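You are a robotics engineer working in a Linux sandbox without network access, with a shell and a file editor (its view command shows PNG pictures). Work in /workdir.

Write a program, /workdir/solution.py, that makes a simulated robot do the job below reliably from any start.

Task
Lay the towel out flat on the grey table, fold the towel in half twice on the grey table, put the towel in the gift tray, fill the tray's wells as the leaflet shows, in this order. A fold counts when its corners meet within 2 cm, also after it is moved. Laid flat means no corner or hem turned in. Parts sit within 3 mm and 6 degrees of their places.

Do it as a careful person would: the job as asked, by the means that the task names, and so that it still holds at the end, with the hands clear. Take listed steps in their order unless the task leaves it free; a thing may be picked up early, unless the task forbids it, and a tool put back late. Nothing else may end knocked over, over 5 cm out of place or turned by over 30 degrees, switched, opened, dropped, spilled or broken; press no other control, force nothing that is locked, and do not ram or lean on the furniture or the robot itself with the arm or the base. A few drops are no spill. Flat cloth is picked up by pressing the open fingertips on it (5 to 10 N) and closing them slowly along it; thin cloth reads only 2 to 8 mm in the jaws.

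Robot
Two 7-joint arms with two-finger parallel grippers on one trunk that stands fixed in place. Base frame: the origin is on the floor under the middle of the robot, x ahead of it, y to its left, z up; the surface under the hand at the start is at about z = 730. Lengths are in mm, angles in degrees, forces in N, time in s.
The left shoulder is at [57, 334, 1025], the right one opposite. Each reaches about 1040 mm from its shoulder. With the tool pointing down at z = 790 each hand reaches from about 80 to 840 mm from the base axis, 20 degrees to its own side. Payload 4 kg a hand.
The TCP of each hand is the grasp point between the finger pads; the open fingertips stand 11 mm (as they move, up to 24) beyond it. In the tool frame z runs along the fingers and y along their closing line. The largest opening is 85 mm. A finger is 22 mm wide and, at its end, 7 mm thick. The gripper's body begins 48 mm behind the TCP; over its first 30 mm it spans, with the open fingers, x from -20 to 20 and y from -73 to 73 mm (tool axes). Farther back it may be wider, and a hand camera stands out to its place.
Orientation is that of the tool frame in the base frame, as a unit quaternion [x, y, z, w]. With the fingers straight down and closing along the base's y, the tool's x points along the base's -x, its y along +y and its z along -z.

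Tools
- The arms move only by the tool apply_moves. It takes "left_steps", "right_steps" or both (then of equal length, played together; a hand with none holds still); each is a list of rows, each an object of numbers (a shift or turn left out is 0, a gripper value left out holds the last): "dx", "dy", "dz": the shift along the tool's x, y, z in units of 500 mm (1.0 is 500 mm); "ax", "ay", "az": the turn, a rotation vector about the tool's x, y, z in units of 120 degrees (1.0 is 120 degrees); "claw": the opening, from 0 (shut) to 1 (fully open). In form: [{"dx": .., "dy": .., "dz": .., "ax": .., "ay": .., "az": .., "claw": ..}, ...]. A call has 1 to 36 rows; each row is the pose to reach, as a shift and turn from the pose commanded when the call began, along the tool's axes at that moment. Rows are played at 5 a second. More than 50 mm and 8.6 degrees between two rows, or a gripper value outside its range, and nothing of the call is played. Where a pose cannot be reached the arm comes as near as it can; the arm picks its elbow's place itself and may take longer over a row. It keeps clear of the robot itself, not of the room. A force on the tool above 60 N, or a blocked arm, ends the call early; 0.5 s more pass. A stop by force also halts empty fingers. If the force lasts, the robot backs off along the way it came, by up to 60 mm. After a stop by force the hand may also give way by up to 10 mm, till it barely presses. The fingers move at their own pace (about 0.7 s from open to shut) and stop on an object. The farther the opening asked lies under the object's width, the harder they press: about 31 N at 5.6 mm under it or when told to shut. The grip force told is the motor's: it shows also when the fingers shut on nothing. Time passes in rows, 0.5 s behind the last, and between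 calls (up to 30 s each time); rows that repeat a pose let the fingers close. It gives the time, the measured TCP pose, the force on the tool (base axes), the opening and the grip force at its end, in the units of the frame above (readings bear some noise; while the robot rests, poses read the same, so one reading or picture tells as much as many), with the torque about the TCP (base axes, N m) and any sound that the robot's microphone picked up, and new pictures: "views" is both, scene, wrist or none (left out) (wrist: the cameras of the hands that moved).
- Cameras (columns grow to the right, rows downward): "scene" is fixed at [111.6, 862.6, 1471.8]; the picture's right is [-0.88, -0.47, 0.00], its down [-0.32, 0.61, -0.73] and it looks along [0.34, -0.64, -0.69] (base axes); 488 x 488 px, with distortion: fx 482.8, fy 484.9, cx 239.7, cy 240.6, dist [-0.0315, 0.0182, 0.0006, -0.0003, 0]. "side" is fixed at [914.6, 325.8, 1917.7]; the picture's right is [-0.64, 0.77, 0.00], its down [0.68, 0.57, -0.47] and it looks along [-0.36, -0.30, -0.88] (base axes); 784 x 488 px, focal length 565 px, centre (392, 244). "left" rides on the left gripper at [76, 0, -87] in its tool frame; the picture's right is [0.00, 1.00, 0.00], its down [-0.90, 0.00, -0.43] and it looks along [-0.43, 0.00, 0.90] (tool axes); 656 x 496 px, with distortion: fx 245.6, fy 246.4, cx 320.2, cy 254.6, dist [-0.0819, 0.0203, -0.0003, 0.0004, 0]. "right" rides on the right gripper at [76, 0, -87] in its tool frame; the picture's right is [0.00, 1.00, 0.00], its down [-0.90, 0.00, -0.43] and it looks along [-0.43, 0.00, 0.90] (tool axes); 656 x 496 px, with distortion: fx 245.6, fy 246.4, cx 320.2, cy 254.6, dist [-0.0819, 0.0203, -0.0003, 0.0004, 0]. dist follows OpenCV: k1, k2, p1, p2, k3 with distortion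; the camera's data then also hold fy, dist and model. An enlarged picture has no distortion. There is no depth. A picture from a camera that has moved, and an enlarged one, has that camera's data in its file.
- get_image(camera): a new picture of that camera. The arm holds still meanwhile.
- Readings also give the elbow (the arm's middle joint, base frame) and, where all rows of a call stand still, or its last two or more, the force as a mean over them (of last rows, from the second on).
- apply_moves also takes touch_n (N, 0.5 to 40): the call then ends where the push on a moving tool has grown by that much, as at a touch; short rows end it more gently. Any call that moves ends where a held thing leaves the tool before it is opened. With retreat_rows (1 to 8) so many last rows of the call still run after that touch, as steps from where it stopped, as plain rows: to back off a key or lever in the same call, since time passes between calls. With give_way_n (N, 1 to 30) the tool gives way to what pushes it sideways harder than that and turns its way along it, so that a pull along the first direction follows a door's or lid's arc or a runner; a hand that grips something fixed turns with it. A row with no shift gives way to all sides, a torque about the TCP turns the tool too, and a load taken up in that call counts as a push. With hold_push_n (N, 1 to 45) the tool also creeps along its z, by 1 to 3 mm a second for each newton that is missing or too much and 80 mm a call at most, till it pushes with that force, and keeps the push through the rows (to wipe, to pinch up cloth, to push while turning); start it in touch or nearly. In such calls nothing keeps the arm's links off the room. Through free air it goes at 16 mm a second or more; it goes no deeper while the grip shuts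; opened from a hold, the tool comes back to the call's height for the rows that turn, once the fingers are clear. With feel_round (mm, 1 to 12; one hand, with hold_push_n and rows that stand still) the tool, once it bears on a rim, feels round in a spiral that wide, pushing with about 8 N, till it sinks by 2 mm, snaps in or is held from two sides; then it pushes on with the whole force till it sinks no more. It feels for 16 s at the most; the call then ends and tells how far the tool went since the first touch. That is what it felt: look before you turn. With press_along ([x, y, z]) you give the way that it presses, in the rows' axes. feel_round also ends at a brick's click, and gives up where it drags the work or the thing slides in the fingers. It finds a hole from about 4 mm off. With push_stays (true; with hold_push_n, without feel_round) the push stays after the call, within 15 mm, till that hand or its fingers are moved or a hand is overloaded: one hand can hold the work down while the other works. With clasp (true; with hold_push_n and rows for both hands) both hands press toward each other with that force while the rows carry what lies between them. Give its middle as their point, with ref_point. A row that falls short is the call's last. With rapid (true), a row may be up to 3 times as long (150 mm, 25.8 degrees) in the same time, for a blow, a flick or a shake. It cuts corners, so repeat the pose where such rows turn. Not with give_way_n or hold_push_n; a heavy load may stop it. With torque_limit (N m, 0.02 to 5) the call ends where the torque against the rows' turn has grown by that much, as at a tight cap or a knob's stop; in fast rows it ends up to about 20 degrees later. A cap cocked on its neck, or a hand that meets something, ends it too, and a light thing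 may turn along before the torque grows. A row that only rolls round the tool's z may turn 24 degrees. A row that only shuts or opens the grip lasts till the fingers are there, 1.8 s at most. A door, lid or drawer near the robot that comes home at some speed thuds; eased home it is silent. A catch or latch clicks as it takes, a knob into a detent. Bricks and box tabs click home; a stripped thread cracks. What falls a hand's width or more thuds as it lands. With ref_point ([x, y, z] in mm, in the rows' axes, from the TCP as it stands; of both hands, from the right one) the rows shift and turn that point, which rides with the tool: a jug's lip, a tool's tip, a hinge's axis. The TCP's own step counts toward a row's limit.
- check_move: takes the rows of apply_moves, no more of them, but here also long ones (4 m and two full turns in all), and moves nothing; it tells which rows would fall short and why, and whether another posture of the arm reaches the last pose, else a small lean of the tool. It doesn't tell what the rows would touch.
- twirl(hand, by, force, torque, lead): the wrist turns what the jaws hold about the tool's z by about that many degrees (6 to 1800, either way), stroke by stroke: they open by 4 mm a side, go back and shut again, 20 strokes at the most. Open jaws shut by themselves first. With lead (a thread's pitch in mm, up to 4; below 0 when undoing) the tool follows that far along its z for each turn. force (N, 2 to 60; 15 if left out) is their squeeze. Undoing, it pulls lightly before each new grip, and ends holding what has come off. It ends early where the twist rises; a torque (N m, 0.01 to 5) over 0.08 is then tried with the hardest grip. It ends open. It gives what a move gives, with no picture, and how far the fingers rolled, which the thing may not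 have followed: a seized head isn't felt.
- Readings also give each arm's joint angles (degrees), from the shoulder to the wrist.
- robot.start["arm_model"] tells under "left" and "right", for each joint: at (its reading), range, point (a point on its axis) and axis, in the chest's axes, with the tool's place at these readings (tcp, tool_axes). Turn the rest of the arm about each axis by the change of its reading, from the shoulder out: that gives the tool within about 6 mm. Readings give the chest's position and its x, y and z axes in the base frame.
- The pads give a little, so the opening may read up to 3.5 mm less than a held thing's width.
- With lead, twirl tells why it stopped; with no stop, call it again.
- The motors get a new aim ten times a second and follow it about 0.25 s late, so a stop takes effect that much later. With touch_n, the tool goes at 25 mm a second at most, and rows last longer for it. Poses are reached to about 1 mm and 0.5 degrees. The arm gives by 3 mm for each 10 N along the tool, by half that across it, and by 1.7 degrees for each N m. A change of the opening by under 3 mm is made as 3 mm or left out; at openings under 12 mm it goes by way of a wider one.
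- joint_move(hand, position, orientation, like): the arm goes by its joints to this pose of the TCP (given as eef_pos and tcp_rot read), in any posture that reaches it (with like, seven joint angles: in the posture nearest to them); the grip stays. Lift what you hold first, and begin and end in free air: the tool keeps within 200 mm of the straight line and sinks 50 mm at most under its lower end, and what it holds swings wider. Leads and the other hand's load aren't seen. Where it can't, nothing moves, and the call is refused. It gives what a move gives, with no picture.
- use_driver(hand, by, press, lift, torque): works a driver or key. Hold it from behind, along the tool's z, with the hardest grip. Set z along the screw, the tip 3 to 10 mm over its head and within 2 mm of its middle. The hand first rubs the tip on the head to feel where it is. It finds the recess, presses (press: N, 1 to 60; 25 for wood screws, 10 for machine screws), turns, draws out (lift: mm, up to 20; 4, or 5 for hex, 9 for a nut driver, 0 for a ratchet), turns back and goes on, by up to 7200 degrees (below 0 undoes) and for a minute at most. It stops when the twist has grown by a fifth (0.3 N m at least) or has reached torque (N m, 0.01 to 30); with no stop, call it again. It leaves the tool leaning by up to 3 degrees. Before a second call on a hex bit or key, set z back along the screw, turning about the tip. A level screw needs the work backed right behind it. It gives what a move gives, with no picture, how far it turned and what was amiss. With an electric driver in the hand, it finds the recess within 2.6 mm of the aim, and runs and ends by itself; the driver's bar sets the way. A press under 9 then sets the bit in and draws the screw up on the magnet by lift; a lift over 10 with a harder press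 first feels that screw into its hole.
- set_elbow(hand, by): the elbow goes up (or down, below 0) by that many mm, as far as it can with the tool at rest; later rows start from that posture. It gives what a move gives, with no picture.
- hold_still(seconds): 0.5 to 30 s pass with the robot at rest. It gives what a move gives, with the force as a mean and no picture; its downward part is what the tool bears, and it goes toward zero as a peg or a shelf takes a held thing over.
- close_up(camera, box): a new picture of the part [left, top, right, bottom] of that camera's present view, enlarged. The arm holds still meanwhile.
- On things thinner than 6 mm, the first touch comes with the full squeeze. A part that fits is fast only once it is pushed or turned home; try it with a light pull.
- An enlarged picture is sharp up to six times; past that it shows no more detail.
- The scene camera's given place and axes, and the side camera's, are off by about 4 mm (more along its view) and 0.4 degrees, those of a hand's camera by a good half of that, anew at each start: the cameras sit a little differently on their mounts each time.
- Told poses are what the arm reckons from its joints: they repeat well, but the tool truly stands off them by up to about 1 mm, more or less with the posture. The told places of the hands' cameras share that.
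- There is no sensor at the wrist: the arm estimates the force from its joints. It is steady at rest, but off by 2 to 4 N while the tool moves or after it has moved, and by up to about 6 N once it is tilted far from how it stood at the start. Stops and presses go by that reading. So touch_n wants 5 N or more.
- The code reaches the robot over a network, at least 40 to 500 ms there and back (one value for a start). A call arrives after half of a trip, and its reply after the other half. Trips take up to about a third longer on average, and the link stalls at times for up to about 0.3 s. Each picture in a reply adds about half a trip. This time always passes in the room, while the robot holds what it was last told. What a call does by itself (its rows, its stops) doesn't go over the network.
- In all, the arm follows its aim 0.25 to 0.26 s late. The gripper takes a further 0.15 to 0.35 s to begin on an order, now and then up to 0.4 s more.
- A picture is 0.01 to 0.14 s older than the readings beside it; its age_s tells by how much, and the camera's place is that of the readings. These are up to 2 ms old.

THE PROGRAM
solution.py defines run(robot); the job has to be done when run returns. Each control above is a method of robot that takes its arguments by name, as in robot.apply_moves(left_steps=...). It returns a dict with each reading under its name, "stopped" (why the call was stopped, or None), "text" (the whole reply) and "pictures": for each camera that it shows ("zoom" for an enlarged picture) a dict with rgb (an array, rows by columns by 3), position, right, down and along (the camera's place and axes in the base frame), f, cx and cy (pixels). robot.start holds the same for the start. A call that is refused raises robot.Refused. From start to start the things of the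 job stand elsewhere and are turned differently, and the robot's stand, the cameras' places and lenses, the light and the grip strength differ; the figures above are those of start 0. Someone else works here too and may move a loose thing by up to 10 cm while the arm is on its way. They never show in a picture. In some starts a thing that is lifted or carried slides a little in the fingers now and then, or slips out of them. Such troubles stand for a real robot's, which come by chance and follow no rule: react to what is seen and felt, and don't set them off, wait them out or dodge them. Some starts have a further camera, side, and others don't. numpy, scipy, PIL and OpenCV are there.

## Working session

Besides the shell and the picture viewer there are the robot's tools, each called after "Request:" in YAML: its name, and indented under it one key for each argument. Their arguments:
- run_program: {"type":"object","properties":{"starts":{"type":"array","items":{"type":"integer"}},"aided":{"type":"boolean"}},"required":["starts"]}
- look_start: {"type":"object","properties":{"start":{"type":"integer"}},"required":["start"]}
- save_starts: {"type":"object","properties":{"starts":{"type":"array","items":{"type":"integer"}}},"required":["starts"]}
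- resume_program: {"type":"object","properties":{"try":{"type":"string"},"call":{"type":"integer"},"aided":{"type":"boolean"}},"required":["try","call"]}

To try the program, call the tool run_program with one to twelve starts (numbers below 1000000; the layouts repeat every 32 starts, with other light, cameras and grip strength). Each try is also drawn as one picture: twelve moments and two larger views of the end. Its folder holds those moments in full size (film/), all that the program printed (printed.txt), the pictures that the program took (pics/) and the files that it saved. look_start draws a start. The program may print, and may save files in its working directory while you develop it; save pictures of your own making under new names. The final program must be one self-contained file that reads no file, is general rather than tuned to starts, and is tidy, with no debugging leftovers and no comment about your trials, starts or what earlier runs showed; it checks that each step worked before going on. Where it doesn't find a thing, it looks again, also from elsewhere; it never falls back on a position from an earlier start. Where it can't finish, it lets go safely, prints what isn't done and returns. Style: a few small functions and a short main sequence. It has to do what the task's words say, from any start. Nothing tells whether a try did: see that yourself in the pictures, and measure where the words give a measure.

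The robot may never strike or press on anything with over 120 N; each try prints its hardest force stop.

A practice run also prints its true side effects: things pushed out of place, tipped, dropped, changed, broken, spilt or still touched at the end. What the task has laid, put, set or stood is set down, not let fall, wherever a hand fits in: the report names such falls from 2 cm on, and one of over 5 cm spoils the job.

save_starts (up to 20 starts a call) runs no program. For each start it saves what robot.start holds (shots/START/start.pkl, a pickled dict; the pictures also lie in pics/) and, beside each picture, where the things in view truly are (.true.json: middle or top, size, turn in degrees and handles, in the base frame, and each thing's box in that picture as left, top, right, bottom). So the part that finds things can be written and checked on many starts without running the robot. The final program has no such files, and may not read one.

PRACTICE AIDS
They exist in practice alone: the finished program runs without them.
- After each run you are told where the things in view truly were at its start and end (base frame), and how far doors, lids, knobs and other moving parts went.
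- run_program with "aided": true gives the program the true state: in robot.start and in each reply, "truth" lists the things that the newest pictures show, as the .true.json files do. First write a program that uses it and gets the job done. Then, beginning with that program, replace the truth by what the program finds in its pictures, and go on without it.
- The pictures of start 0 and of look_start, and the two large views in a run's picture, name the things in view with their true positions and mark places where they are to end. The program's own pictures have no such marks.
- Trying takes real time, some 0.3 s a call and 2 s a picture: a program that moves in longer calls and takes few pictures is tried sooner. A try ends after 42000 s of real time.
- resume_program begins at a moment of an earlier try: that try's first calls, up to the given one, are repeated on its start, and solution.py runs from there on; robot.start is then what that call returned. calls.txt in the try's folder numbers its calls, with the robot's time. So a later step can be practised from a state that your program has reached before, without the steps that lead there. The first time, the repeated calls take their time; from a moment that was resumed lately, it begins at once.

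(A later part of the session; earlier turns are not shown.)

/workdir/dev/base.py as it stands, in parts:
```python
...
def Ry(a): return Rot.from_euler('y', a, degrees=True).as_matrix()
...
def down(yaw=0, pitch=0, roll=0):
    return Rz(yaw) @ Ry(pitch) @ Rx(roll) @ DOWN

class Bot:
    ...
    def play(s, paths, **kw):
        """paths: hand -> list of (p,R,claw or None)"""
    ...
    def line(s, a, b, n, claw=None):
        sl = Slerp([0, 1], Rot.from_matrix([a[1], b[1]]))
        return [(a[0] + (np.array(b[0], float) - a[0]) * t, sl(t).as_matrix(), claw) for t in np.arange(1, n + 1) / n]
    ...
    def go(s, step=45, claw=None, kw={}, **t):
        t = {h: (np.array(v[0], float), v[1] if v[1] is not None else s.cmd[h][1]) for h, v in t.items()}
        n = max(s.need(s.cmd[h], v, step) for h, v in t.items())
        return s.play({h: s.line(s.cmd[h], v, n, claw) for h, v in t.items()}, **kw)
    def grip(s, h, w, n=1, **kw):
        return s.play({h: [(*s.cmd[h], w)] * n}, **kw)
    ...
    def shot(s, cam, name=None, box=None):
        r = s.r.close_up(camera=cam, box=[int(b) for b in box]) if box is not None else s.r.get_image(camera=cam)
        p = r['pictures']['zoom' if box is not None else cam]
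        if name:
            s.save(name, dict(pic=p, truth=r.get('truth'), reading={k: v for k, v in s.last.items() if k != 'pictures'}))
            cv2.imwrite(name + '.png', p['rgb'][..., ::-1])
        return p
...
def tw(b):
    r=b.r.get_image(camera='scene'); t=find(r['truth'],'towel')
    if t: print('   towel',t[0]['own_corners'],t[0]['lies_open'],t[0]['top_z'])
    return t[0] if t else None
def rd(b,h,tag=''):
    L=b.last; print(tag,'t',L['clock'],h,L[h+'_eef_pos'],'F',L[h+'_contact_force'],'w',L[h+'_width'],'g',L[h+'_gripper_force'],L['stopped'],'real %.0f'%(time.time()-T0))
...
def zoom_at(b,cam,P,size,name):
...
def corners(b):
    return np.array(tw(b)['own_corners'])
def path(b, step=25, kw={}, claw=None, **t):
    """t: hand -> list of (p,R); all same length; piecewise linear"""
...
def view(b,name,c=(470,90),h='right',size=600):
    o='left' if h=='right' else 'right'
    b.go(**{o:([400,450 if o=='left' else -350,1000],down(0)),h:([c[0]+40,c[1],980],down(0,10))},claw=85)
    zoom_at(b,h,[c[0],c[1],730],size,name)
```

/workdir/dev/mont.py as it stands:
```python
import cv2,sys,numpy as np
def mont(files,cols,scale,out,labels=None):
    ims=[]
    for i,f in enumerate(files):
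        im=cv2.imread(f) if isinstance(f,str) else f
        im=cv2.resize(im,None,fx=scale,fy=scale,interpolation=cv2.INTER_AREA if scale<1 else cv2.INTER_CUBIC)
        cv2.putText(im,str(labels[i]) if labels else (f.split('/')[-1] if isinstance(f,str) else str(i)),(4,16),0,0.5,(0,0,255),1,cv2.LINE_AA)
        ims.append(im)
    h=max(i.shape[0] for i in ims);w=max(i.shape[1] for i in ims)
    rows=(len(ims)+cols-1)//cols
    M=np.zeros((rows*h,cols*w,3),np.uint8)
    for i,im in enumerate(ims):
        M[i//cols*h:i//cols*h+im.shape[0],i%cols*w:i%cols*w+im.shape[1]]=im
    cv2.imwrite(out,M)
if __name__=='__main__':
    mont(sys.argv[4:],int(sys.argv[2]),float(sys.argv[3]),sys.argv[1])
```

View /workdir/dev/m.png

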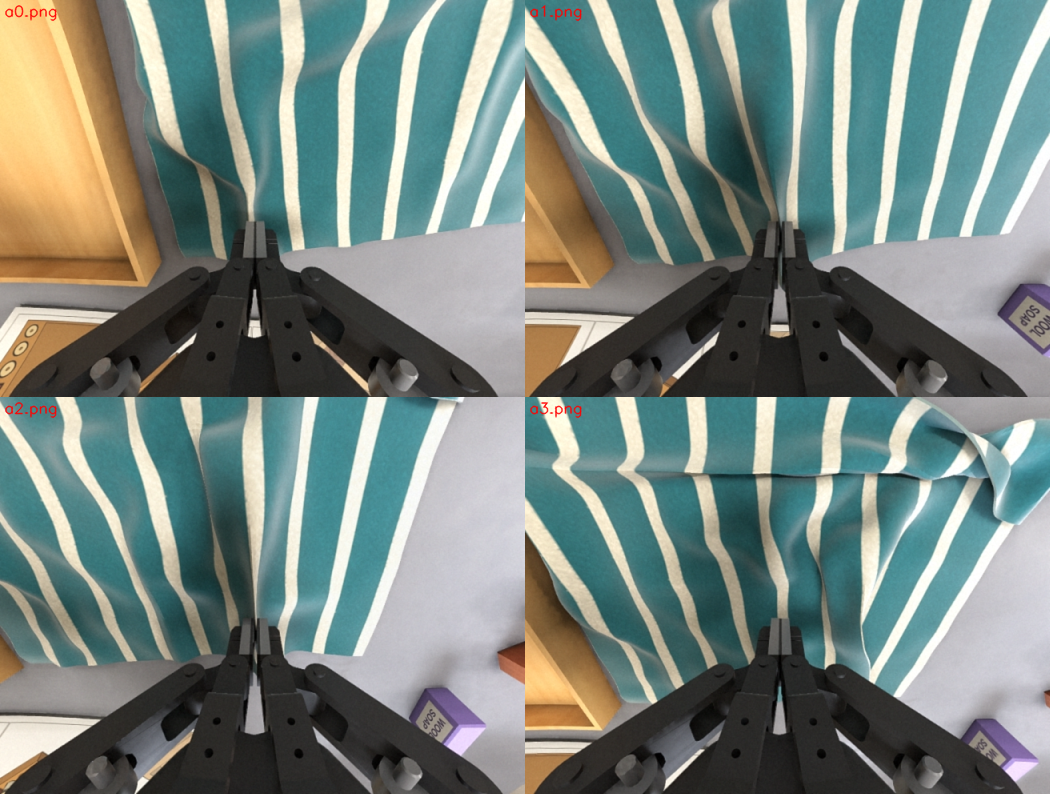

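```bash
cd /workdir; cat >> dev/base.py <<'E'
def pinch(b, w=40, z=753, up=800, **t):
    """t: hand=(xy,R)"""
    b.go(**{h:([*v[0][:2],up],v[1]) for h,v in t.items()},claw=w)
    a={}
    for h,v in t.items():
        R=v[1]; tip=np.array([*v[0][:2],z-24.]); p=tip-R[:,2]*24
        sinx=abs(R[2,0]); p[2]+=11*sinx
        a[h]=b.line(b.cmd[h],(p+[0,0,6],R),2)+[(p+[0,0,2],R,None),(p,R,None),(p,R,None),(p,R,0),(p,R,0),(p,R,0)]
    b.play(a)
    for h in t: rd(b,h,'pinch')
E
cat > dev/e4.py <<'E'
def run(robot):
    b = Bot(robot)
    b.go(left=([374,297,850],down(90)),right=([450,-200,950],down(0)),claw=60)
    b.go(left=([374,297,766],None)); b.grip('left',24,2); rd(b,'left')
    path(b,left=[([374,297,830],None),([450,430,830],down(120)),([450,430,767],None)]); b.grip('left',50,1)
    b.go(left=([450,430,850],None))
    c=corners(b)
    u=(c[0]-c[1])[:2]; u/=np.linalg.norm(u); v=np.array([u[1],-u[0]]); a=np.degrees(np.arctan2(v[1],v[0]))
    L=c[0,:2]+(-u-v)*18; R=c[1,:2]+(u-v)*18
    pinch(b,left=(L,down(a+45)),right=(R,down(a-45)))
    b.shot('left','a0')
    half=np.linalg.norm(L-R)/2-4; y=95
    P=lambda *q:dict(left=[([x,y+half,z],down(45)) for x,z in q],right=[([x,y-half,z],down(-45)) for x,z in q])
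    path(b,**P((520,900),(400,1080),(300,1085))); tw(b); rd(b,'left');rd(b,'right')
    zoom_at(b,'side',[400,90,900],700,'a1')
    path(b,**P((330,1030),(520,860),(590,800),(625,765),(630,757))); tw(b)
    zoom_at(b,'side',[480,90,730],700,'a2')
    b.play({h:[(*b.cmd[h],40)] for h in b.cmd}); tw(b)
    path(b,**P((630,850)))
    view(b,'a3'); tw(b)
E
cat dev/base.py dev/e4.py > solution.py
```

```text
(no output)
```

Request:
resume_program:
  try: "008_start0"
  call: 40
  aided: true

```text
start 0: the program ran to its end; ended at 111 s after 23 calls; force stops 0; side effects: none; picture: runs/011_start0/film.png
truly, at the start (base frame, mm): towel middle [500.0, 28.0, 753.0], its own corners [[529.0, 143.0, 732.0], [468.0, 47.0, 731.0], [390.0, -45.0, 741.0], [596.0, 47.0, 731.0]], 20% lying open; grey table top [615.0, 55.0, 730.0], turned -90.0 degrees; gift tray top [475.0, -249.0, 735.0], turned -90.0 degrees; cedar block middle [533.0, 384.0, 752.0], turned -123.0 degrees; cedar block middle [598.0, 389.0, 752.0], turned 35.0 degrees; soap bar middle [672.0, 325.0, 752.0], turned 90.0 degrees; teal mending spool middle [537.0, 472.0, 753.0], turned 121.0 degrees; yellow mending spool middle [374.0, 297.0, 753.0], turned -55.0 degrees; cream mending spool middle [383.0, 491.0, 753.0], turned 59.0 degrees; gift tray leaflet middle [790.0, -116.0, 863.0], turned -92.0 degrees; gift tray middle [475.0, -275.0, 745.0], turned -90.0 degrees
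truly, at the end (base frame, mm): towel middle [434.0, 236.0, 737.0], its own corners [[653.0, 286.0, 732.0], [469.0, 348.0, 731.0], [423.0, 60.0, 732.0], [384.0, 368.0, 733.0]], 42% lying open; grey table top [615.0, 55.0, 730.0], turned -90.0 degrees; gift tray top [475.0, -249.0, 735.0], turned -90.0 degrees; cedar block middle [533.0, 384.0, 752.0], turned -123.0 degrees; cedar block middle [598.0, 389.0, 752.0], turned 35.0 degrees; soap bar middle [672.0, 325.0, 752.0], turned 90.0 degrees; teal mending spool middle [537.0, 472.0, 753.0], turned 121.0 degrees; yellow mending spool middle [448.0, 429.0, 753.0], turned -25.0 degrees; cream mending spool middle [383.0, 491.0, 753.0], turned 59.0 degrees; gift tray leaflet middle [790.0, -116.0, 863.0], turned -92.0 degrees
 t 70.9 left [373.8, 295.9, 766.6] F [-0.1, -0.2, 0.0] w 29.5 g 26.8 None real 5
   towel [[547.0, 295.0, 731.0], [604.0, -116.0, 731.0], [319.0, -84.0, 731.0], [356.0, 255.0, 731.0]] 0.8 751.0
pinch t 88.0 left [532.6, 273.1, 756.0] F [0.7, -2.6, 5.5] w 2.9 g 7.5 None real 34
pinch t 88.0 right [584.7, -99.3, 755.5] F [-1.5, 1.7, 4.2] w 0.0 g 25.0 None real 34
   towel [[318.0, 298.0, 1070.0], [391.0, 348.0, 731.0], [399.0, 58.0, 733.0], [262.0, 357.0, 832.0]] 0.31 1070.0
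 t 94.0 left [299.9, 281.0, 1085.1] F [0.9, 0.3, -0.3] w 2.9 g 7.7 None real 59
 t 94.0 right [299.0, -91.3, 1083.8] F [-0.2, -0.2, -0.9] w 0.0 g 24.9 None real 59
   towel [[648.0, 297.0, 742.0], [469.0, 348.0, 731.0], [423.0, 60.0, 732.0], [387.0, 367.0, 732.0]] 0.41 764.0
   towel [[653.0, 286.0, 732.0], [469.0, 348.0, 731.0], [423.0, 60.0, 732.0], [384.0, 368.0, 733.0]] 0.42 763.0
   towel [[653.0, 286.0, 732.0], [469.0, 348.0, 731.0], [423.0, 60.0, 732.0], [384.0, 368.0, 733.0]] 0.42 763.0
```

```bash
cd /workdir; cd runs/011*; python3 ../../dev/mont.py ../../dev/m.png 2 0.8 a?.png; tail -4 calls.txt
```

```text
60 106.4 s apply_moves
61 109.7 s apply_moves
62 110.1 s close_up
63 110.7 s get_image
```

View /workdir/dev/m.png

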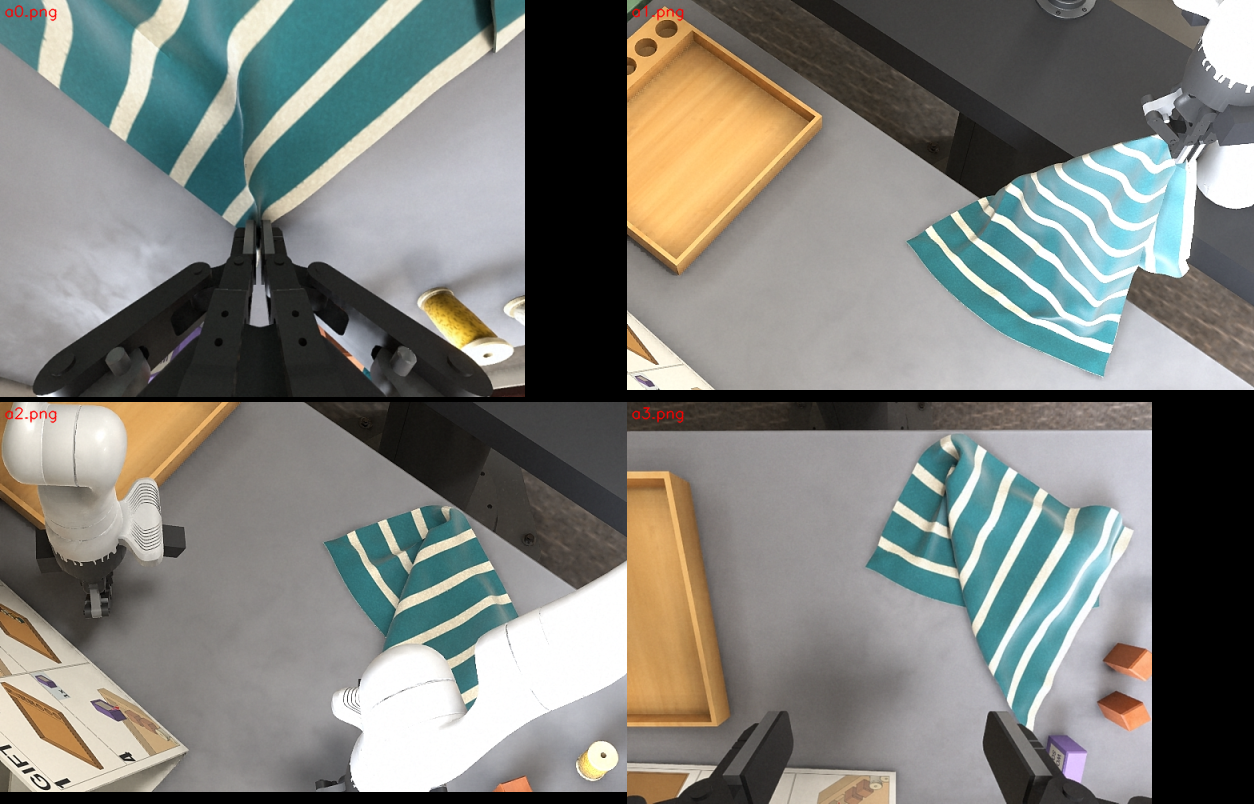

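```bash
cd /workdir; cat > dev/e4.py <<'E'
def run(robot):
    b = Bot(robot)
    b.go(left=([374,297,850],down(90)),right=([450,-200,950],down(0)),claw=60)
    b.go(left=([374,297,766],None)); b.grip('left',24,2); rd(b,'left')
    path(b,left=[([374,297,830],None),([450,430,830],down(120)),([450,430,767],None)]); b.grip('left',50,1)
    b.go(left=([450,430,850],None))
    c=corners(b)
    u=(c[0]-c[1])[:2]; u/=np.linalg.norm(u); v=np.array([u[1],-u[0]]); a=np.degrees(np.arctan2(v[1],v[0]))
    L=c[0,:2]-u*30-v*14; R=c[1,:2]+u*14-v*30
    pinch(b,w=46,left=(L,down(a)),right=(R,down(a-90)))
    b.shot('left','a0');b.shot('right','a0b')
    half=184; y=90
    P=lambda *q:dict(left=[([x+10,y+half,z],down(0)) for x,z in q],right=[([x,y-half,z],down(-90)) for x,z in q])
    path(b,**P((520,900),(400,1060),(300,1065))); tw(b); rd(b,'left');rd(b,'right')
    zoom_at(b,'side',[400,90,900],700,'a1')
    path(b,**P((330,1010),(520,840),(580,785),(600,765),(605,757))); tw(b)
    zoom_at(b,'side',[480,90,730],700,'a2')
    b.play({h:[(*b.cmd[h],46)] for h in b.cmd}); tw(b)
    path(b,**P((605,850)))
    view(b,'a3'); tw(b)
E
cat dev/base.py dev/e4.py > solution.py
```

```text
(no output)
```

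Request:
resume_program:
  try: "008_start0"
  call: 40
  aided: true

```text
start 0: the program ran to its end; ended at 110 s after 24 calls; force stops 0; side effects: none; picture: runs/012_start0/film.png
truly, at the start (base frame, mm): towel middle [500.0, 28.0, 753.0], its own corners [[529.0, 143.0, 732.0], [468.0, 47.0, 731.0], [390.0, -45.0, 741.0], [596.0, 47.0, 731.0]], 20% lying open; grey table top [615.0, 55.0, 730.0], turned -90.0 degrees; gift tray top [475.0, -249.0, 735.0], turned -90.0 degrees; cedar block middle [533.0, 384.0, 752.0], turned -123.0 degrees; cedar block middle [598.0, 389.0, 752.0], turned 35.0 degrees; soap bar middle [672.0, 325.0, 752.0], turned 90.0 degrees; teal mending spool middle [537.0, 472.0, 753.0], turned 121.0 degrees; yellow mending spool middle [374.0, 297.0, 753.0], turned -55.0 degrees; cream mending spool middle [383.0, 491.0, 753.0], turned 59.0 degrees; gift tray leaflet middle [790.0, -116.0, 863.0], turned -92.0 degrees; gift tray middle [475.0, -275.0, 745.0], turned -90.0 degrees
truly, at the end (base frame, mm): towel middle [494.0, 98.0, 732.0], its own corners [[625.0, 257.0, 731.0], [641.0, -96.0, 731.0], [353.0, -111.0, 734.0], [350.0, 299.0, 748.0]], 94% lying open; grey table top [615.0, 55.0, 730.0], turned -90.0 degrees; gift tray top [475.0, -249.0, 735.0], turned -90.0 degrees; cedar block middle [533.0, 384.0, 752.0], turned -123.0 degrees; cedar block middle [598.0, 389.0, 752.0], turned 35.0 degrees; soap bar middle [672.0, 325.0, 752.0], turned 90.0 degrees; teal mending spool middle [537.0, 472.0, 753.0], turned 121.0 degrees; yellow mending spool middle [448.0, 429.0, 753.0], turned -24.0 degrees; cream mending spool middle [383.0, 491.0, 753.0], turned 59.0 degrees; gift tray leaflet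 middle [790.0, -116.0, 863.0], turned -92.0 degrees
 t 70.8 left [373.7, 296.4, 765.8] F [0.5, -0.7, 0.0] w 29.5 g 30.1 None real 5
   towel [[547.0, 295.0, 731.0], [604.0, -116.0, 731.0], [319.0, -84.0, 731.0], [356.0, 255.0, 731.0]] 0.8 751.0
pinch t 86.6 left [538.1, 260.7, 755.9] F [2.4, -3.2, 4.4] w 2.4 g 22.9 None real 26
pinch t 86.6 right [572.8, -104.7, 755.7] F [-0.8, 2.0, 4.7] w 2.4 g 30.3 None real 26
   towel [[323.0, 281.0, 1028.0], [310.0, -103.0, 1029.0], [315.0, -96.0, 788.0], [277.0, 297.0, 796.0]] 0.12 1054.0
 t 92.6 left [309.4, 273.0, 1065.7] F [4.0, -4.1, 0.7] w 2.4 g 22.8 None real 53
 t 92.6 right [299.0, -94.2, 1065.2] F [-0.9, 3.1, -0.5] w 2.4 g 31.0 None real 53
   towel [[619.0, 268.0, 730.0], [620.0, -103.0, 731.0], [353.0, -111.0, 733.0], [349.0, 298.0, 749.0]] 0.91 749.0
   towel [[625.0, 257.0, 731.0], [641.0, -96.0, 731.0], [353.0, -111.0, 734.0], [350.0, 299.0, 748.0]] 0.94 753.0
   towel [[625.0, 257.0, 731.0], [641.0, -96.0, 731.0], [353.0, -111.0, 734.0], [350.0, 299.0, 748.0]] 0.94 753.0
```

```bash
cd /workdir; cd runs/012*; python3 ../../dev/mont.py ../../dev/m.png 3 0.8 a*.png; tail -4 calls.txt
```

```text
61 105.4 s apply_moves
62 108.7 s apply_moves
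63 109.1 s close_up
64 109.7 s get_image
```

View /workdir/dev/m.png

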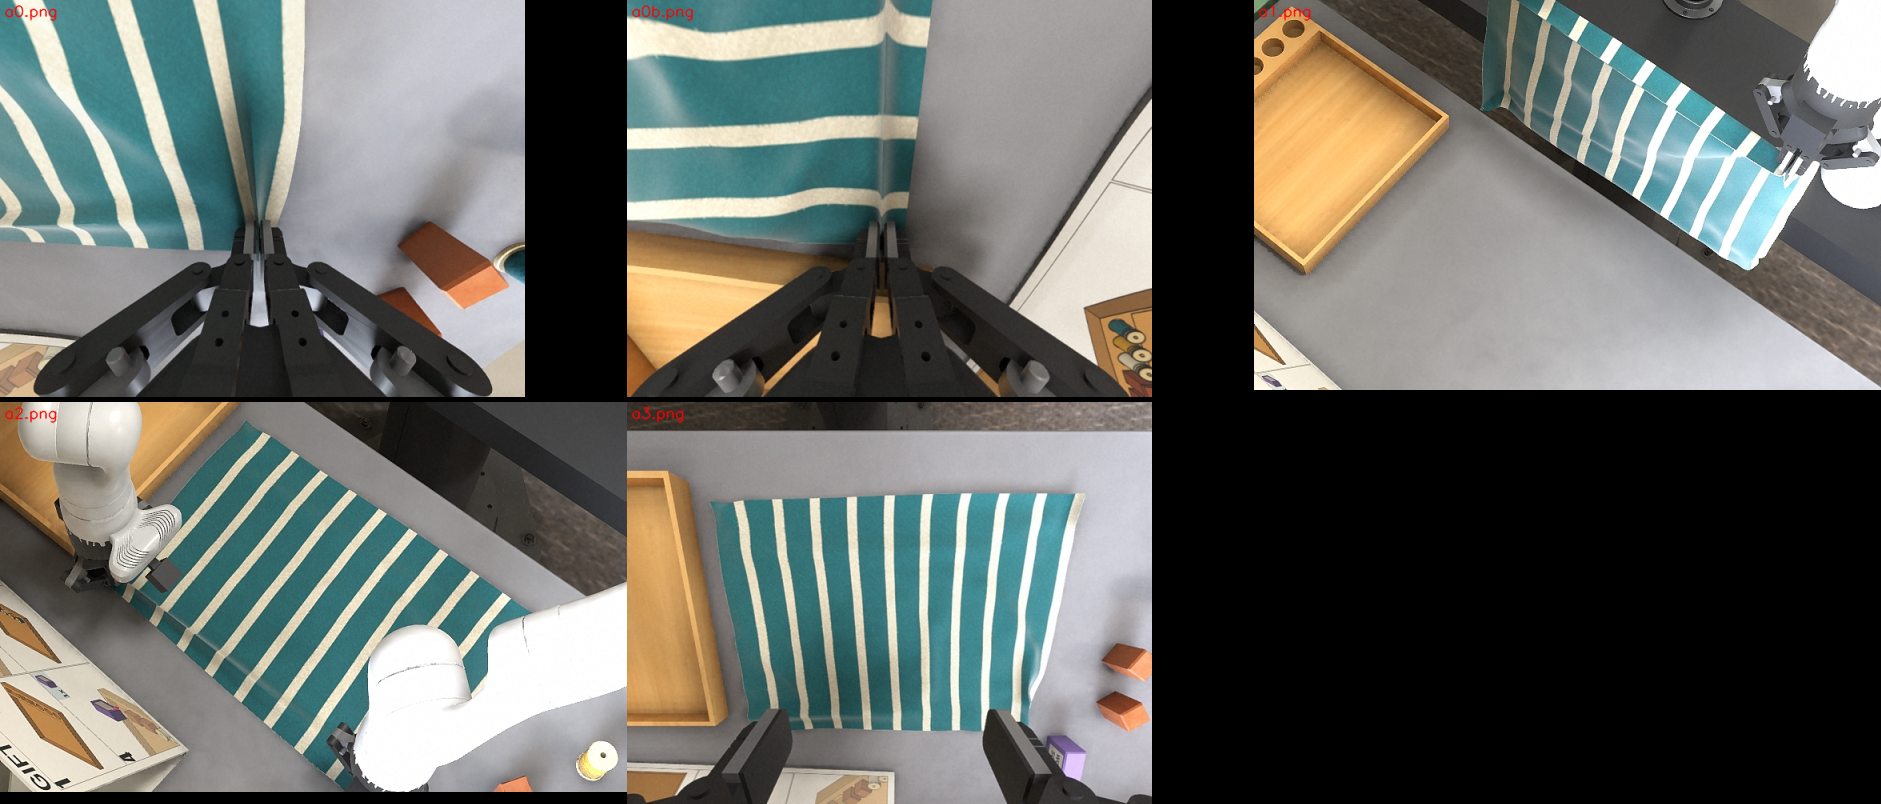

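```bash
cd /workdir; cat >> dev/base.py <<'E'
def view(b,name,c=(470,90),h='right',size=560):
    o='left' if h=='right' else 'right'
    b.go(**{o:([400,450 if o=='left' else -350,1000],down(0)),h:([c[0]+75,c[1],1030],down(0,0))},claw=85)
    zoom_at(b,h,[c[0],c[1],730],size,name)
def frame(p,q):
    u=(p-q)[:2]; u=u/np.linalg.norm(u); v=np.array([u[1],-u[0]]); return u,v,np.degrees(np.arctan2(v[1],v[0]))
E
cat > dev/e4.py <<'E'
def run(robot):
    b = Bot(robot)
    view(b,'a0',(490,95))
    c=corners(b)
    zoom_at(b,'right',c[0],150,'a1')
    zoom_at(b,'right',c[3],150,'a2')
    u,v,a=frame(c[3],c[2])
    L=c[3,:2]-u*12+v*30; R=c[2,:2]+u*12+v*30
    b.go(left=([*L,900],down(90)),right=([*R,900],down(-90)))
    pinch(b,w=46,left=(L,down(a+90)),right=(R,down(a-90)))
    half=np.linalg.norm(L-R)/2; y=95
    P=lambda *q:dict(left=[([x,y+half,z],down(90)) for x,z in q],right=[([x,y-half,z],down(-90)) for x,z in q])
    path(b,**P((480,900),(600,1050),(670,1055))); tw(b); rd(b,'left');rd(b,'right')
    zoom_at(b,'side',[600,90,900],700,'a3')
    path(b,**P((640,1000),(450,830),(390,785),(370,765),(365,757))); tw(b)
    zoom_at(b,'side',[480,90,730],700,'a4')
    b.play({h:[(*b.cmd[h],50)] for h in b.cmd}); tw(b)
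    path(b,**P((365,850)))
    view(b,'a5',(490,95)); tw(b)
E
cat dev/base.py dev/e4.py > solution.py
```

```text
(no output)
```

Request:
resume_program:
  try: "012_start0"
  call: 62
  aided: true

```text
start 0: the program ran to its end; ended at 148 s after 21 calls; force stops 0; side effects: none; picture: runs/013_start0/film.png
truly, at the start (base frame, mm): towel middle [500.0, 28.0, 753.0], its own corners [[529.0, 143.0, 732.0], [468.0, 47.0, 731.0], [390.0, -45.0, 741.0], [596.0, 47.0, 731.0]], 20% lying open; grey table top [615.0, 55.0, 730.0], turned -90.0 degrees; gift tray top [475.0, -249.0, 735.0], turned -90.0 degrees; cedar block middle [533.0, 384.0, 752.0], turned -123.0 degrees; cedar block middle [598.0, 389.0, 752.0], turned 35.0 degrees; soap bar middle [672.0, 325.0, 752.0], turned 90.0 degrees; teal mending spool middle [537.0, 472.0, 753.0], turned 121.0 degrees; yellow mending spool middle [374.0, 297.0, 753.0], turned -55.0 degrees; cream mending spool middle [383.0, 491.0, 753.0], turned 59.0 degrees; gift tray leaflet middle [790.0, -116.0, 863.0], turned -92.0 degrees; gift tray middle [475.0, -275.0, 745.0], turned -90.0 degrees
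truly, at the end (base frame, mm): towel middle [476.0, 96.0, 733.0], its own corners [[613.0, 305.0, 734.0], [620.0, -105.0, 731.0], [383.0, -108.0, 731.0], [325.0, 291.0, 734.0]], 91% lying open; grey table top [615.0, 55.0, 730.0], turned -90.0 degrees; gift tray top [475.0, -249.0, 735.0], turned -90.0 degrees; cedar block middle [533.0, 384.0, 752.0], turned -123.0 degrees; cedar block middle [598.0, 389.0, 752.0], turned 35.0 degrees; soap bar middle [672.0, 325.0, 752.0], turned 90.0 degrees; teal mending spool middle [537.0, 472.0, 753.0], turned 121.0 degrees; yellow mending spool middle [448.0, 429.0, 753.0], turned -24.0 degrees; cream mending spool middle [383.0, 491.0, 753.0], turned 59.0 degrees; gift tray leaflet middle [790.0, -116.0, 863.0], turned -92.0 degrees
   towel [[625.0, 257.0, 731.0], [641.0, -96.0, 731.0], [353.0, -111.0, 734.0], [350.0, 299.0, 748.0]] 0.94 753.0
pinch t 125.0 left [379.7, 287.5, 756.0] F [0.8, -0.5, 11.1] w 2.4 g 30.9 None real 121
pinch t 125.0 right [383.6, -96.9, 755.5] F [-0.5, 1.1, 6.4] w 2.9 g 14.4 None real 121
   towel [[676.0, 297.0, 781.0], [666.0, -107.0, 778.0], [664.0, -111.0, 1016.0], [662.0, 302.0, 1016.0]] 0.13 1044.0
 t 130.2 left [670.0, 286.8, 1054.3] F [4.1, -0.8, -0.5] w 2.4 g 30.6 None real 141
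 t 130.2 right [669.1, -98.0, 1055.4] F [-0.8, -0.2, 0.0] w 2.4 g 13.5 None real 141
   towel [[613.0, 306.0, 735.0], [620.0, -105.0, 731.0], [375.0, -113.0, 730.0], [348.0, 302.0, 731.0]] 0.89 756.0
   towel [[613.0, 305.0, 734.0], [620.0, -105.0, 731.0], [393.0, -111.0, 731.0], [325.0, 291.0, 734.0]] 0.9 753.0
   towel [[613.0, 305.0, 734.0], [620.0, -105.0, 731.0], [383.0, -108.0, 731.0], [325.0, 291.0, 734.0]] 0.91 756.0
```

```bash
cd /workdir; cd runs/013*; python3 ../../dev/mont.py ../../dev/m.png 3 0.8 a*.png; tail -4 calls.txt
```

```text
80 142.6 s apply_moves
81 146.2 s apply_moves
82 146.5 s close_up
83 147.2 s get_image
```

View /workdir/dev/m.png

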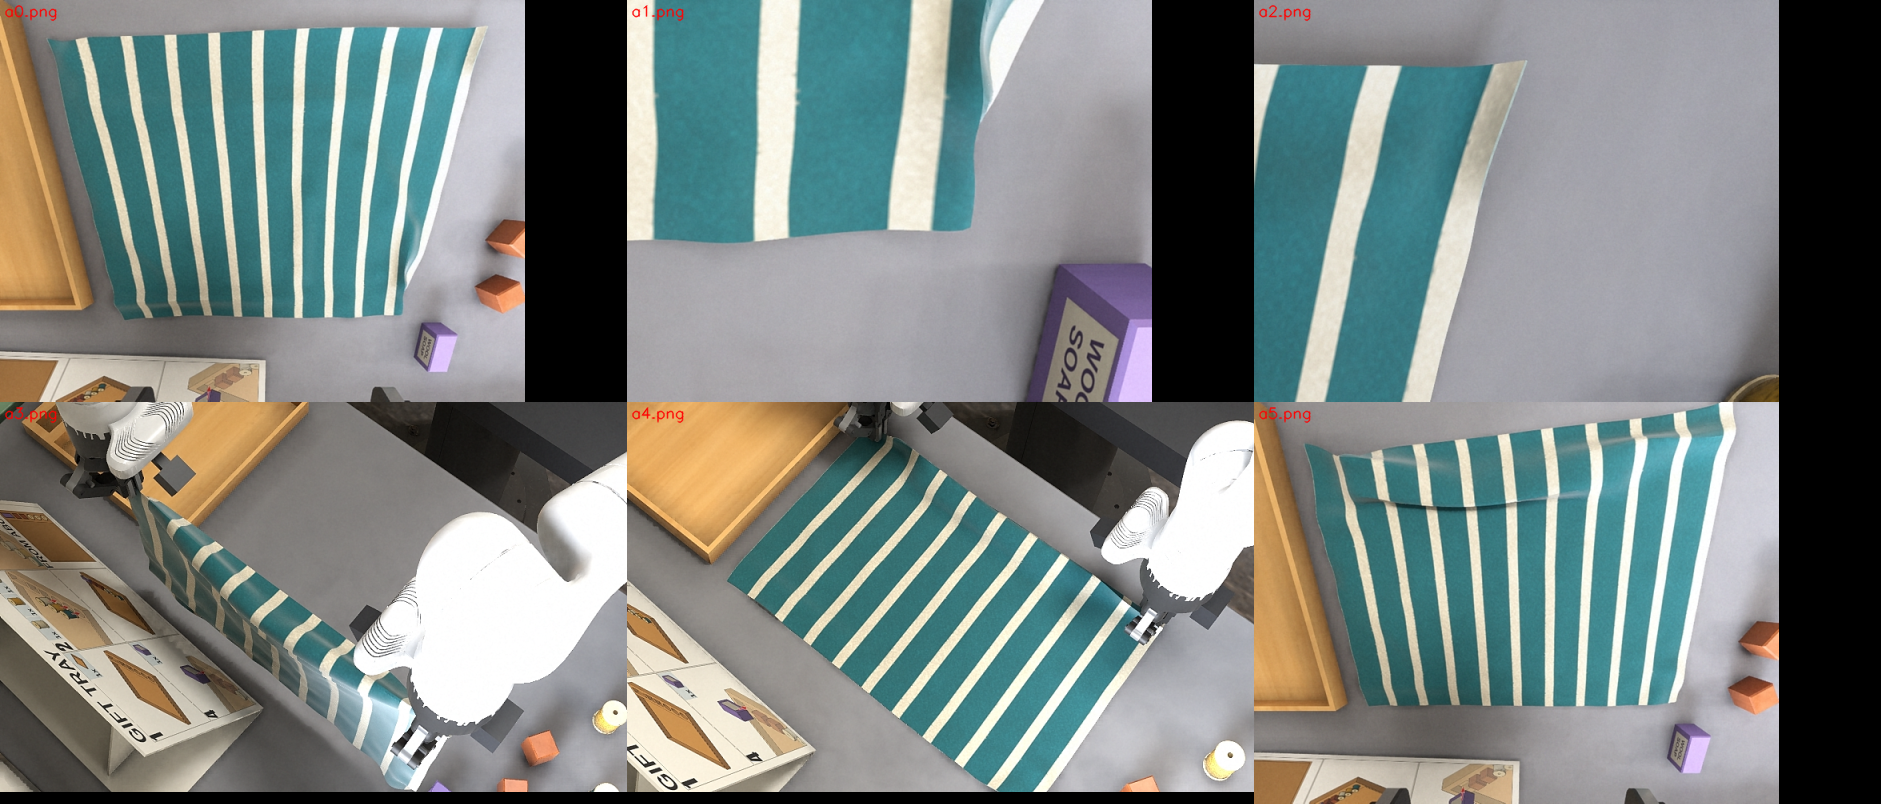

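```bash
cd /workdir; cat > dev/e4.py <<'E'
def run(robot):
    b = Bot(robot)
    c=corners(b)
    u,v,a=frame(c[0],c[1])
    L=c[0,:2]-u*40-v*30; R=c[1,:2]+u*40-v*30
    b.go(left=([*L,850],down(0)),right=([*R,850],down(0)),claw=30)
    P=lambda *q:dict(left=[([L[0]+x,L[1],z],None) for x,z in q],right=[([R[0]+x,R[1],z],None) for x,z in q])
    path(b,**P((0,760),(0,754.5)));rd(b,'left');rd(b,'right')
    path(b,**P((60,754.5)),step=10);rd(b,'left');rd(b,'right'); tw(b)
    path(b,**P((60,850)))
    view(b,'a0',(520,95)); c=corners(b)
    u,v,a=frame(c[0]+c[3],c[1]+c[2])
    L=c[0,:2]-u*14-v*146; R=c[1,:2]+u*14-v*146
    b.go(left=([*L,900],down(90)),right=([*R,900],down(-90)))
    pinch(b,w=56,left=(L,down(a+90)),right=(R,down(a-90)))
    half=np.linalg.norm(L-R)/2; y=95
    P=lambda *q:dict(left=[([x,y+half,z],Ry(t)@down(90)) for x,z,t in q],right=[([x,y-half,z],Ry(t)@down(-90)) for x,z,t in q])
    path(b,**P((540,915,0))); tw(b); rd(b,'left');rd(b,'right')
    zoom_at(b,'side',[520,90,800],700,'a1')
    path(b,**P((510,880,0),(420,790,-20),(380,760,-30),(360,755,-30))); tw(b)
    zoom_at(b,'side',[480,90,730],700,'a2')
    b.play({h:[(*b.cmd[h],30)] for h in b.cmd}); tw(b)
    path(b,**P((340,800,-30),(340,850,0)))
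    view(b,'a3',(490,95)); tw(b)
E
cat dev/base.py dev/e4.py > solution.py
```

```text
(no output)
```

Request:
resume_program:
  try: "013_start0"
  call: 81
  aided: true

```text
start 0: the program ran to its end; ended at 194 s after 25 calls; force stops 0; side effects: none; picture: runs/014_start0/film.png
truly, at the start (base frame, mm): towel middle [500.0, 28.0, 753.0], its own corners [[529.0, 143.0, 732.0], [468.0, 47.0, 731.0], [390.0, -45.0, 741.0], [596.0, 47.0, 731.0]], 20% lying open; grey table top [615.0, 55.0, 730.0], turned -90.0 degrees; gift tray top [475.0, -249.0, 735.0], turned -90.0 degrees; cedar block middle [533.0, 384.0, 752.0], turned -123.0 degrees; cedar block middle [598.0, 389.0, 752.0], turned 35.0 degrees; soap bar middle [672.0, 325.0, 752.0], turned 90.0 degrees; teal mending spool middle [537.0, 472.0, 753.0], turned 121.0 degrees; yellow mending spool middle [374.0, 297.0, 753.0], turned -55.0 degrees; cream mending spool middle [383.0, 491.0, 753.0], turned 59.0 degrees; gift tray leaflet middle [790.0, -116.0, 863.0], turned -92.0 degrees; gift tray middle [475.0, -275.0, 745.0], turned -90.0 degrees
truly, at the end (base frame, mm): towel middle [457.0, 90.0, 733.0], its own corners [[533.0, 294.0, 735.0], [521.0, -115.0, 735.0], [518.0, -120.0, 731.0], [522.0, 291.0, 731.0]], 49% lying open; grey table top [615.0, 55.0, 730.0], turned -90.0 degrees; gift tray top [475.0, -249.0, 735.0], turned -90.0 degrees; cedar block middle [533.0, 384.0, 752.0], turned -123.0 degrees; cedar block middle [598.0, 389.0, 752.0], turned 35.0 degrees; soap bar middle [672.0, 325.0, 752.0], turned 90.0 degrees; teal mending spool middle [537.0, 472.0, 753.0], turned 121.0 degrees; yellow mending spool middle [448.0, 429.0, 753.0],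 turned -24.0 degrees; cream mending spool middle [383.0, 491.0, 753.0], turned 59.0 degrees; gift tray leaflet middle [790.0, -116.0, 863.0], turned -92.0 degrees
   towel [[613.0, 305.0, 734.0], [620.0, -105.0, 731.0], [383.0, -108.0, 731.0], [325.0, 291.0, 734.0]] 0.91 756.0
 t 152.0 left [583.6, 265.0, 755.6] F [1.6, -1.4, 0.9] w 29.5 g 0.2 None real 104
 t 152.0 right [588.5, -65.6, 755.3] F [0.1, 0.5, 1.1] w 30.0 g 0.1 None real 104
 t 154.8 left [644.1, 264.2, 755.6] F [0.5, 0.5, 2.0] w 29.5 g 0.5 None real 113
 t 154.8 right [648.8, -65.9, 755.2] F [-1.0, -0.5, 3.1] w 30.0 g 0.1 None real 113
   towel [[668.0, 304.0, 732.0], [681.0, -105.0, 731.0], [385.0, -117.0, 734.0], [372.0, 293.0, 738.0]] 1.0 738.0
   towel [[667.0, 304.0, 732.0], [680.0, -104.0, 731.0], [385.0, -117.0, 734.0], [372.0, 293.0, 738.0]] 0.99 738.0
pinch t 174.6 left [522.9, 284.8, 756.2] F [2.6, 0.4, 6.5] w 2.4 g 31.1 None real 152
pinch t 174.6 right [534.5, -94.8, 755.8] F [-0.4, -0.5, 4.1] w 2.4 g 8.8 None real 152
   towel [[544.0, 294.0, 759.0], [547.0, -105.0, 780.0], [555.0, -119.0, 766.0], [534.0, 290.0, 757.0]] 0.12 904.0
 t 177.1 left [540.2, 284.8, 915.4] F [0.7, -0.7, -0.6] w 2.4 g 30.5 None real 164
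 t 177.1 right [539.9, -95.7, 915.3] F [-1.4, 0.4, -1.5] w 2.4 g 9.0 None real 164
   towel [[534.0, 294.0, 734.0], [521.0, -115.0, 735.0], [518.0, -120.0, 731.0], [522.0, 291.0, 731.0]] 0.45 774.0
   towel [[533.0, 294.0, 735.0], [521.0, -115.0, 735.0], [518.0, -120.0, 731.0], [522.0, 291.0, 731.0]] 0.49 770.0
   towel [[533.0, 294.0, 735.0], [521.0, -115.0, 735.0], [518.0, -120.0, 731.0], [522.0, 291.0, 731.0]] 0.49 761.0
```

```bash
cd /workdir; cd runs/014*; python3 ../../dev/mont.py ../../dev/m.png 2 0.8 a*.png; tail -4 calls.txt
```

```text
103 187.7 s apply_moves
104 192.1 s apply_moves
105 192.5 s close_up
106 193.1 s get_image
```

View /workdir/dev/m.png

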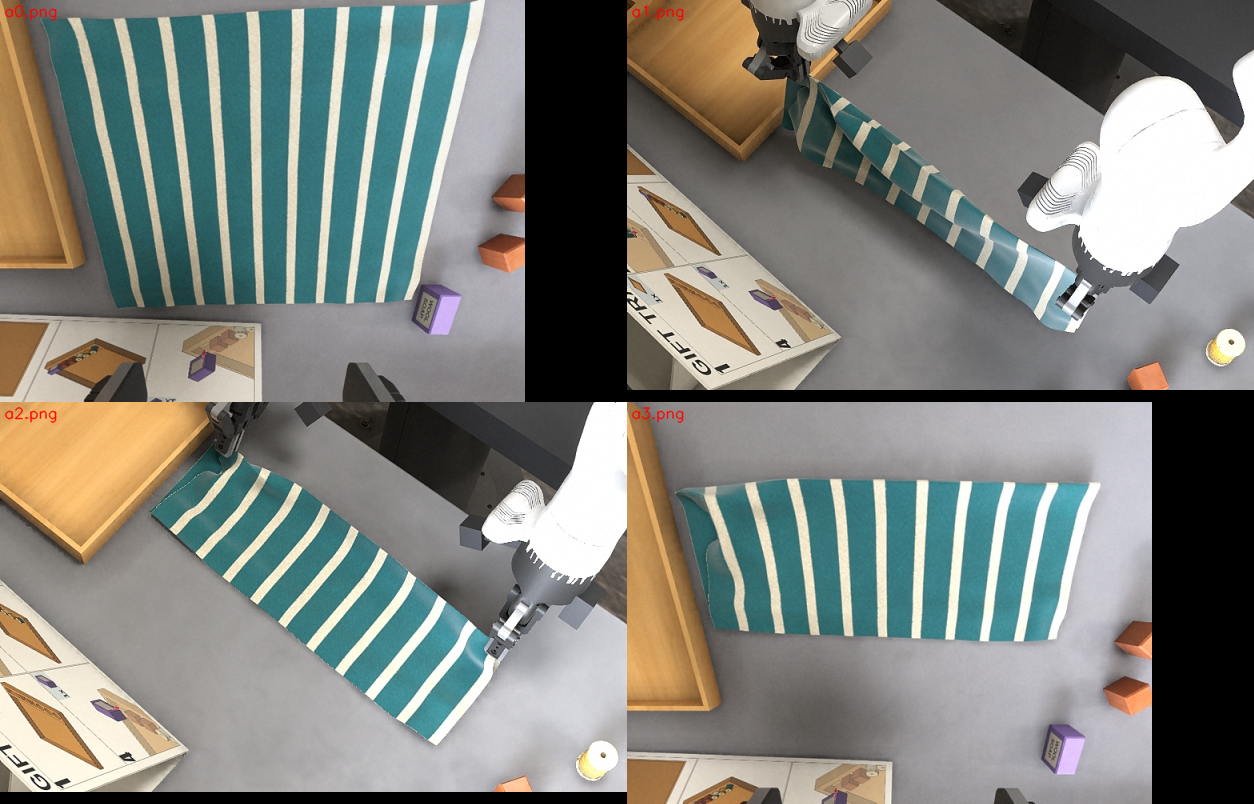

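```bash
cd /workdir; cat > dev/e4.py <<'E'
def run(robot):
    b = Bot(robot); h='left'
    c=corners(b)
    u,v,a=frame(c[0]+c[3],c[1]+c[2])
    M=c.mean(0)[:2]-v*68
    b.go(left=([*M,900],down(a)),right=([400,-250,1000],down(0)))
    pinch(b,w=64,z=752,left=(M,down(a)))
    b.shot('left','a0')
    path(b,left=[([*M,860],None)]); tw(b)
    zoom_at(b,'side',[*M,800],500,'a1')
    path(b,left=[([*M,975],None)]); tw(b)
    zoom_at(b,'side',[*M,850],500,'a2')
    P=lambda *q:dict(left=[([x,M[1],z],Ry(t)@down(90)) for x,z,t in q])
    path(b,**P((590,975,0))); tw(b)
    zoom_at(b,'side',[590,M[1],850],500,'a3')
    path(b,**P((560,935,0),(420,795,-20),(370,762,-30),(340,757,-30))); tw(b)
    b.grip(h,30); tw(b)
    path(b,**P((320,800,-30),(320,850,0)))
    view(b,'a4',(450,95),size=400); tw(b)
E
cat dev/base.py dev/e4.py > solution.py
```

```text
(no output)
```

Request:
resume_program:
  try: "014_start0"
  call: 104
  aided: true

```text
start 0: the program ran to its end; ended at 231 s after 23 calls; force stops 0; side effects: none; picture: runs/015_start0/film.png
truly, at the start (base frame, mm): towel middle [500.0, 28.0, 753.0], its own corners [[529.0, 143.0, 732.0], [468.0, 47.0, 731.0], [390.0, -45.0, 741.0], [596.0, 47.0, 731.0]], 20% lying open; grey table top [615.0, 55.0, 730.0], turned -90.0 degrees; gift tray top [475.0, -249.0, 735.0], turned -90.0 degrees; cedar block middle [533.0, 384.0, 752.0], turned -123.0 degrees; cedar block middle [598.0, 389.0, 752.0], turned 35.0 degrees; soap bar middle [672.0, 325.0, 752.0], turned 90.0 degrees; teal mending spool middle [537.0, 472.0, 753.0], turned 121.0 degrees; yellow mending spool middle [374.0, 297.0, 753.0], turned -55.0 degrees; cream mending spool middle [383.0, 491.0, 753.0], turned 59.0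 degrees; gift tray leaflet middle [790.0, -116.0, 863.0], turned -92.0 degrees; gift tray middle [475.0, -275.0, 745.0], turned -90.0 degrees
truly, at the end (base frame, mm): towel middle [432.0, 84.0, 737.0], its own corners [[513.0, 155.0, 731.0], [532.0, 143.0, 731.0], [565.0, 117.0, 731.0], [532.0, 133.0, 734.0]], 27% lying open; grey table top [615.0, 55.0, 730.0], turned -90.0 degrees; gift tray top [475.0, -249.0, 735.0], turned -90.0 degrees; cedar block middle [533.0, 384.0, 752.0], turned -123.0 degrees; cedar block middle [598.0, 389.0, 752.0], turned 35.0 degrees; soap bar middle [672.0, 325.0, 752.0], turned 90.0 degrees; teal mending spool middle [537.0, 472.0, 753.0], turned 121.0 degrees; yellow mending spool middle [448.0, 429.0, 753.0], turned -24.0 degrees; cream mending spool middle [383.0, 491.0, 753.0], turned 59.0 degrees; gift tray leaflet middle [790.0, -116.0, 863.0], turned -92.0 degrees
   towel [[533.0, 294.0, 735.0], [521.0, -115.0, 735.0], [518.0, -120.0, 731.0], [522.0, 291.0, 731.0]] 0.49 761.0
pinch t 203.4 left [455.3, 89.2, 756.6] F [3.5, 2.3, 10.0] w 2.9 g 31.2 None real 124
   towel [[536.0, 196.0, 734.0], [520.0, -35.0, 732.0], [514.0, -53.0, 731.0], [526.0, 195.0, 731.0]] 0.3 863.0
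   towel [[529.0, 96.0, 774.0], [504.0, 68.0, 770.0], [484.0, 64.0, 739.0], [514.0, 91.0, 772.0]] 0.07 978.0
   towel [[578.0, 162.0, 774.0], [606.0, 136.0, 770.0], [615.0, 117.0, 739.0], [585.0, 146.0, 771.0]] 0.07 978.0
   towel [[513.0, 155.0, 731.0], [532.0, 143.0, 731.0], [565.0, 117.0, 731.0], [532.0, 134.0, 734.0]] 0.27 768.0
   towel [[513.0, 155.0, 731.0], [532.0, 143.0, 731.0], [565.0, 117.0, 731.0], [532.0, 133.0, 734.0]] 0.27 764.0
   towel [[513.0, 155.0, 731.0], [532.0, 143.0, 731.0], [565.0, 117.0, 731.0], [532.0, 133.0, 734.0]] 0.27 764.0
```

```bash
cd /workdir; cd runs/015*; python3 ../../dev/mont.py ../../dev/m.png 3 0.7 a*.png; tail -4 calls.txt
```

```text
124 226.1 s apply_moves
125 229.7 s apply_moves
126 230.1 s close_up
127 230.7 s get_image
```

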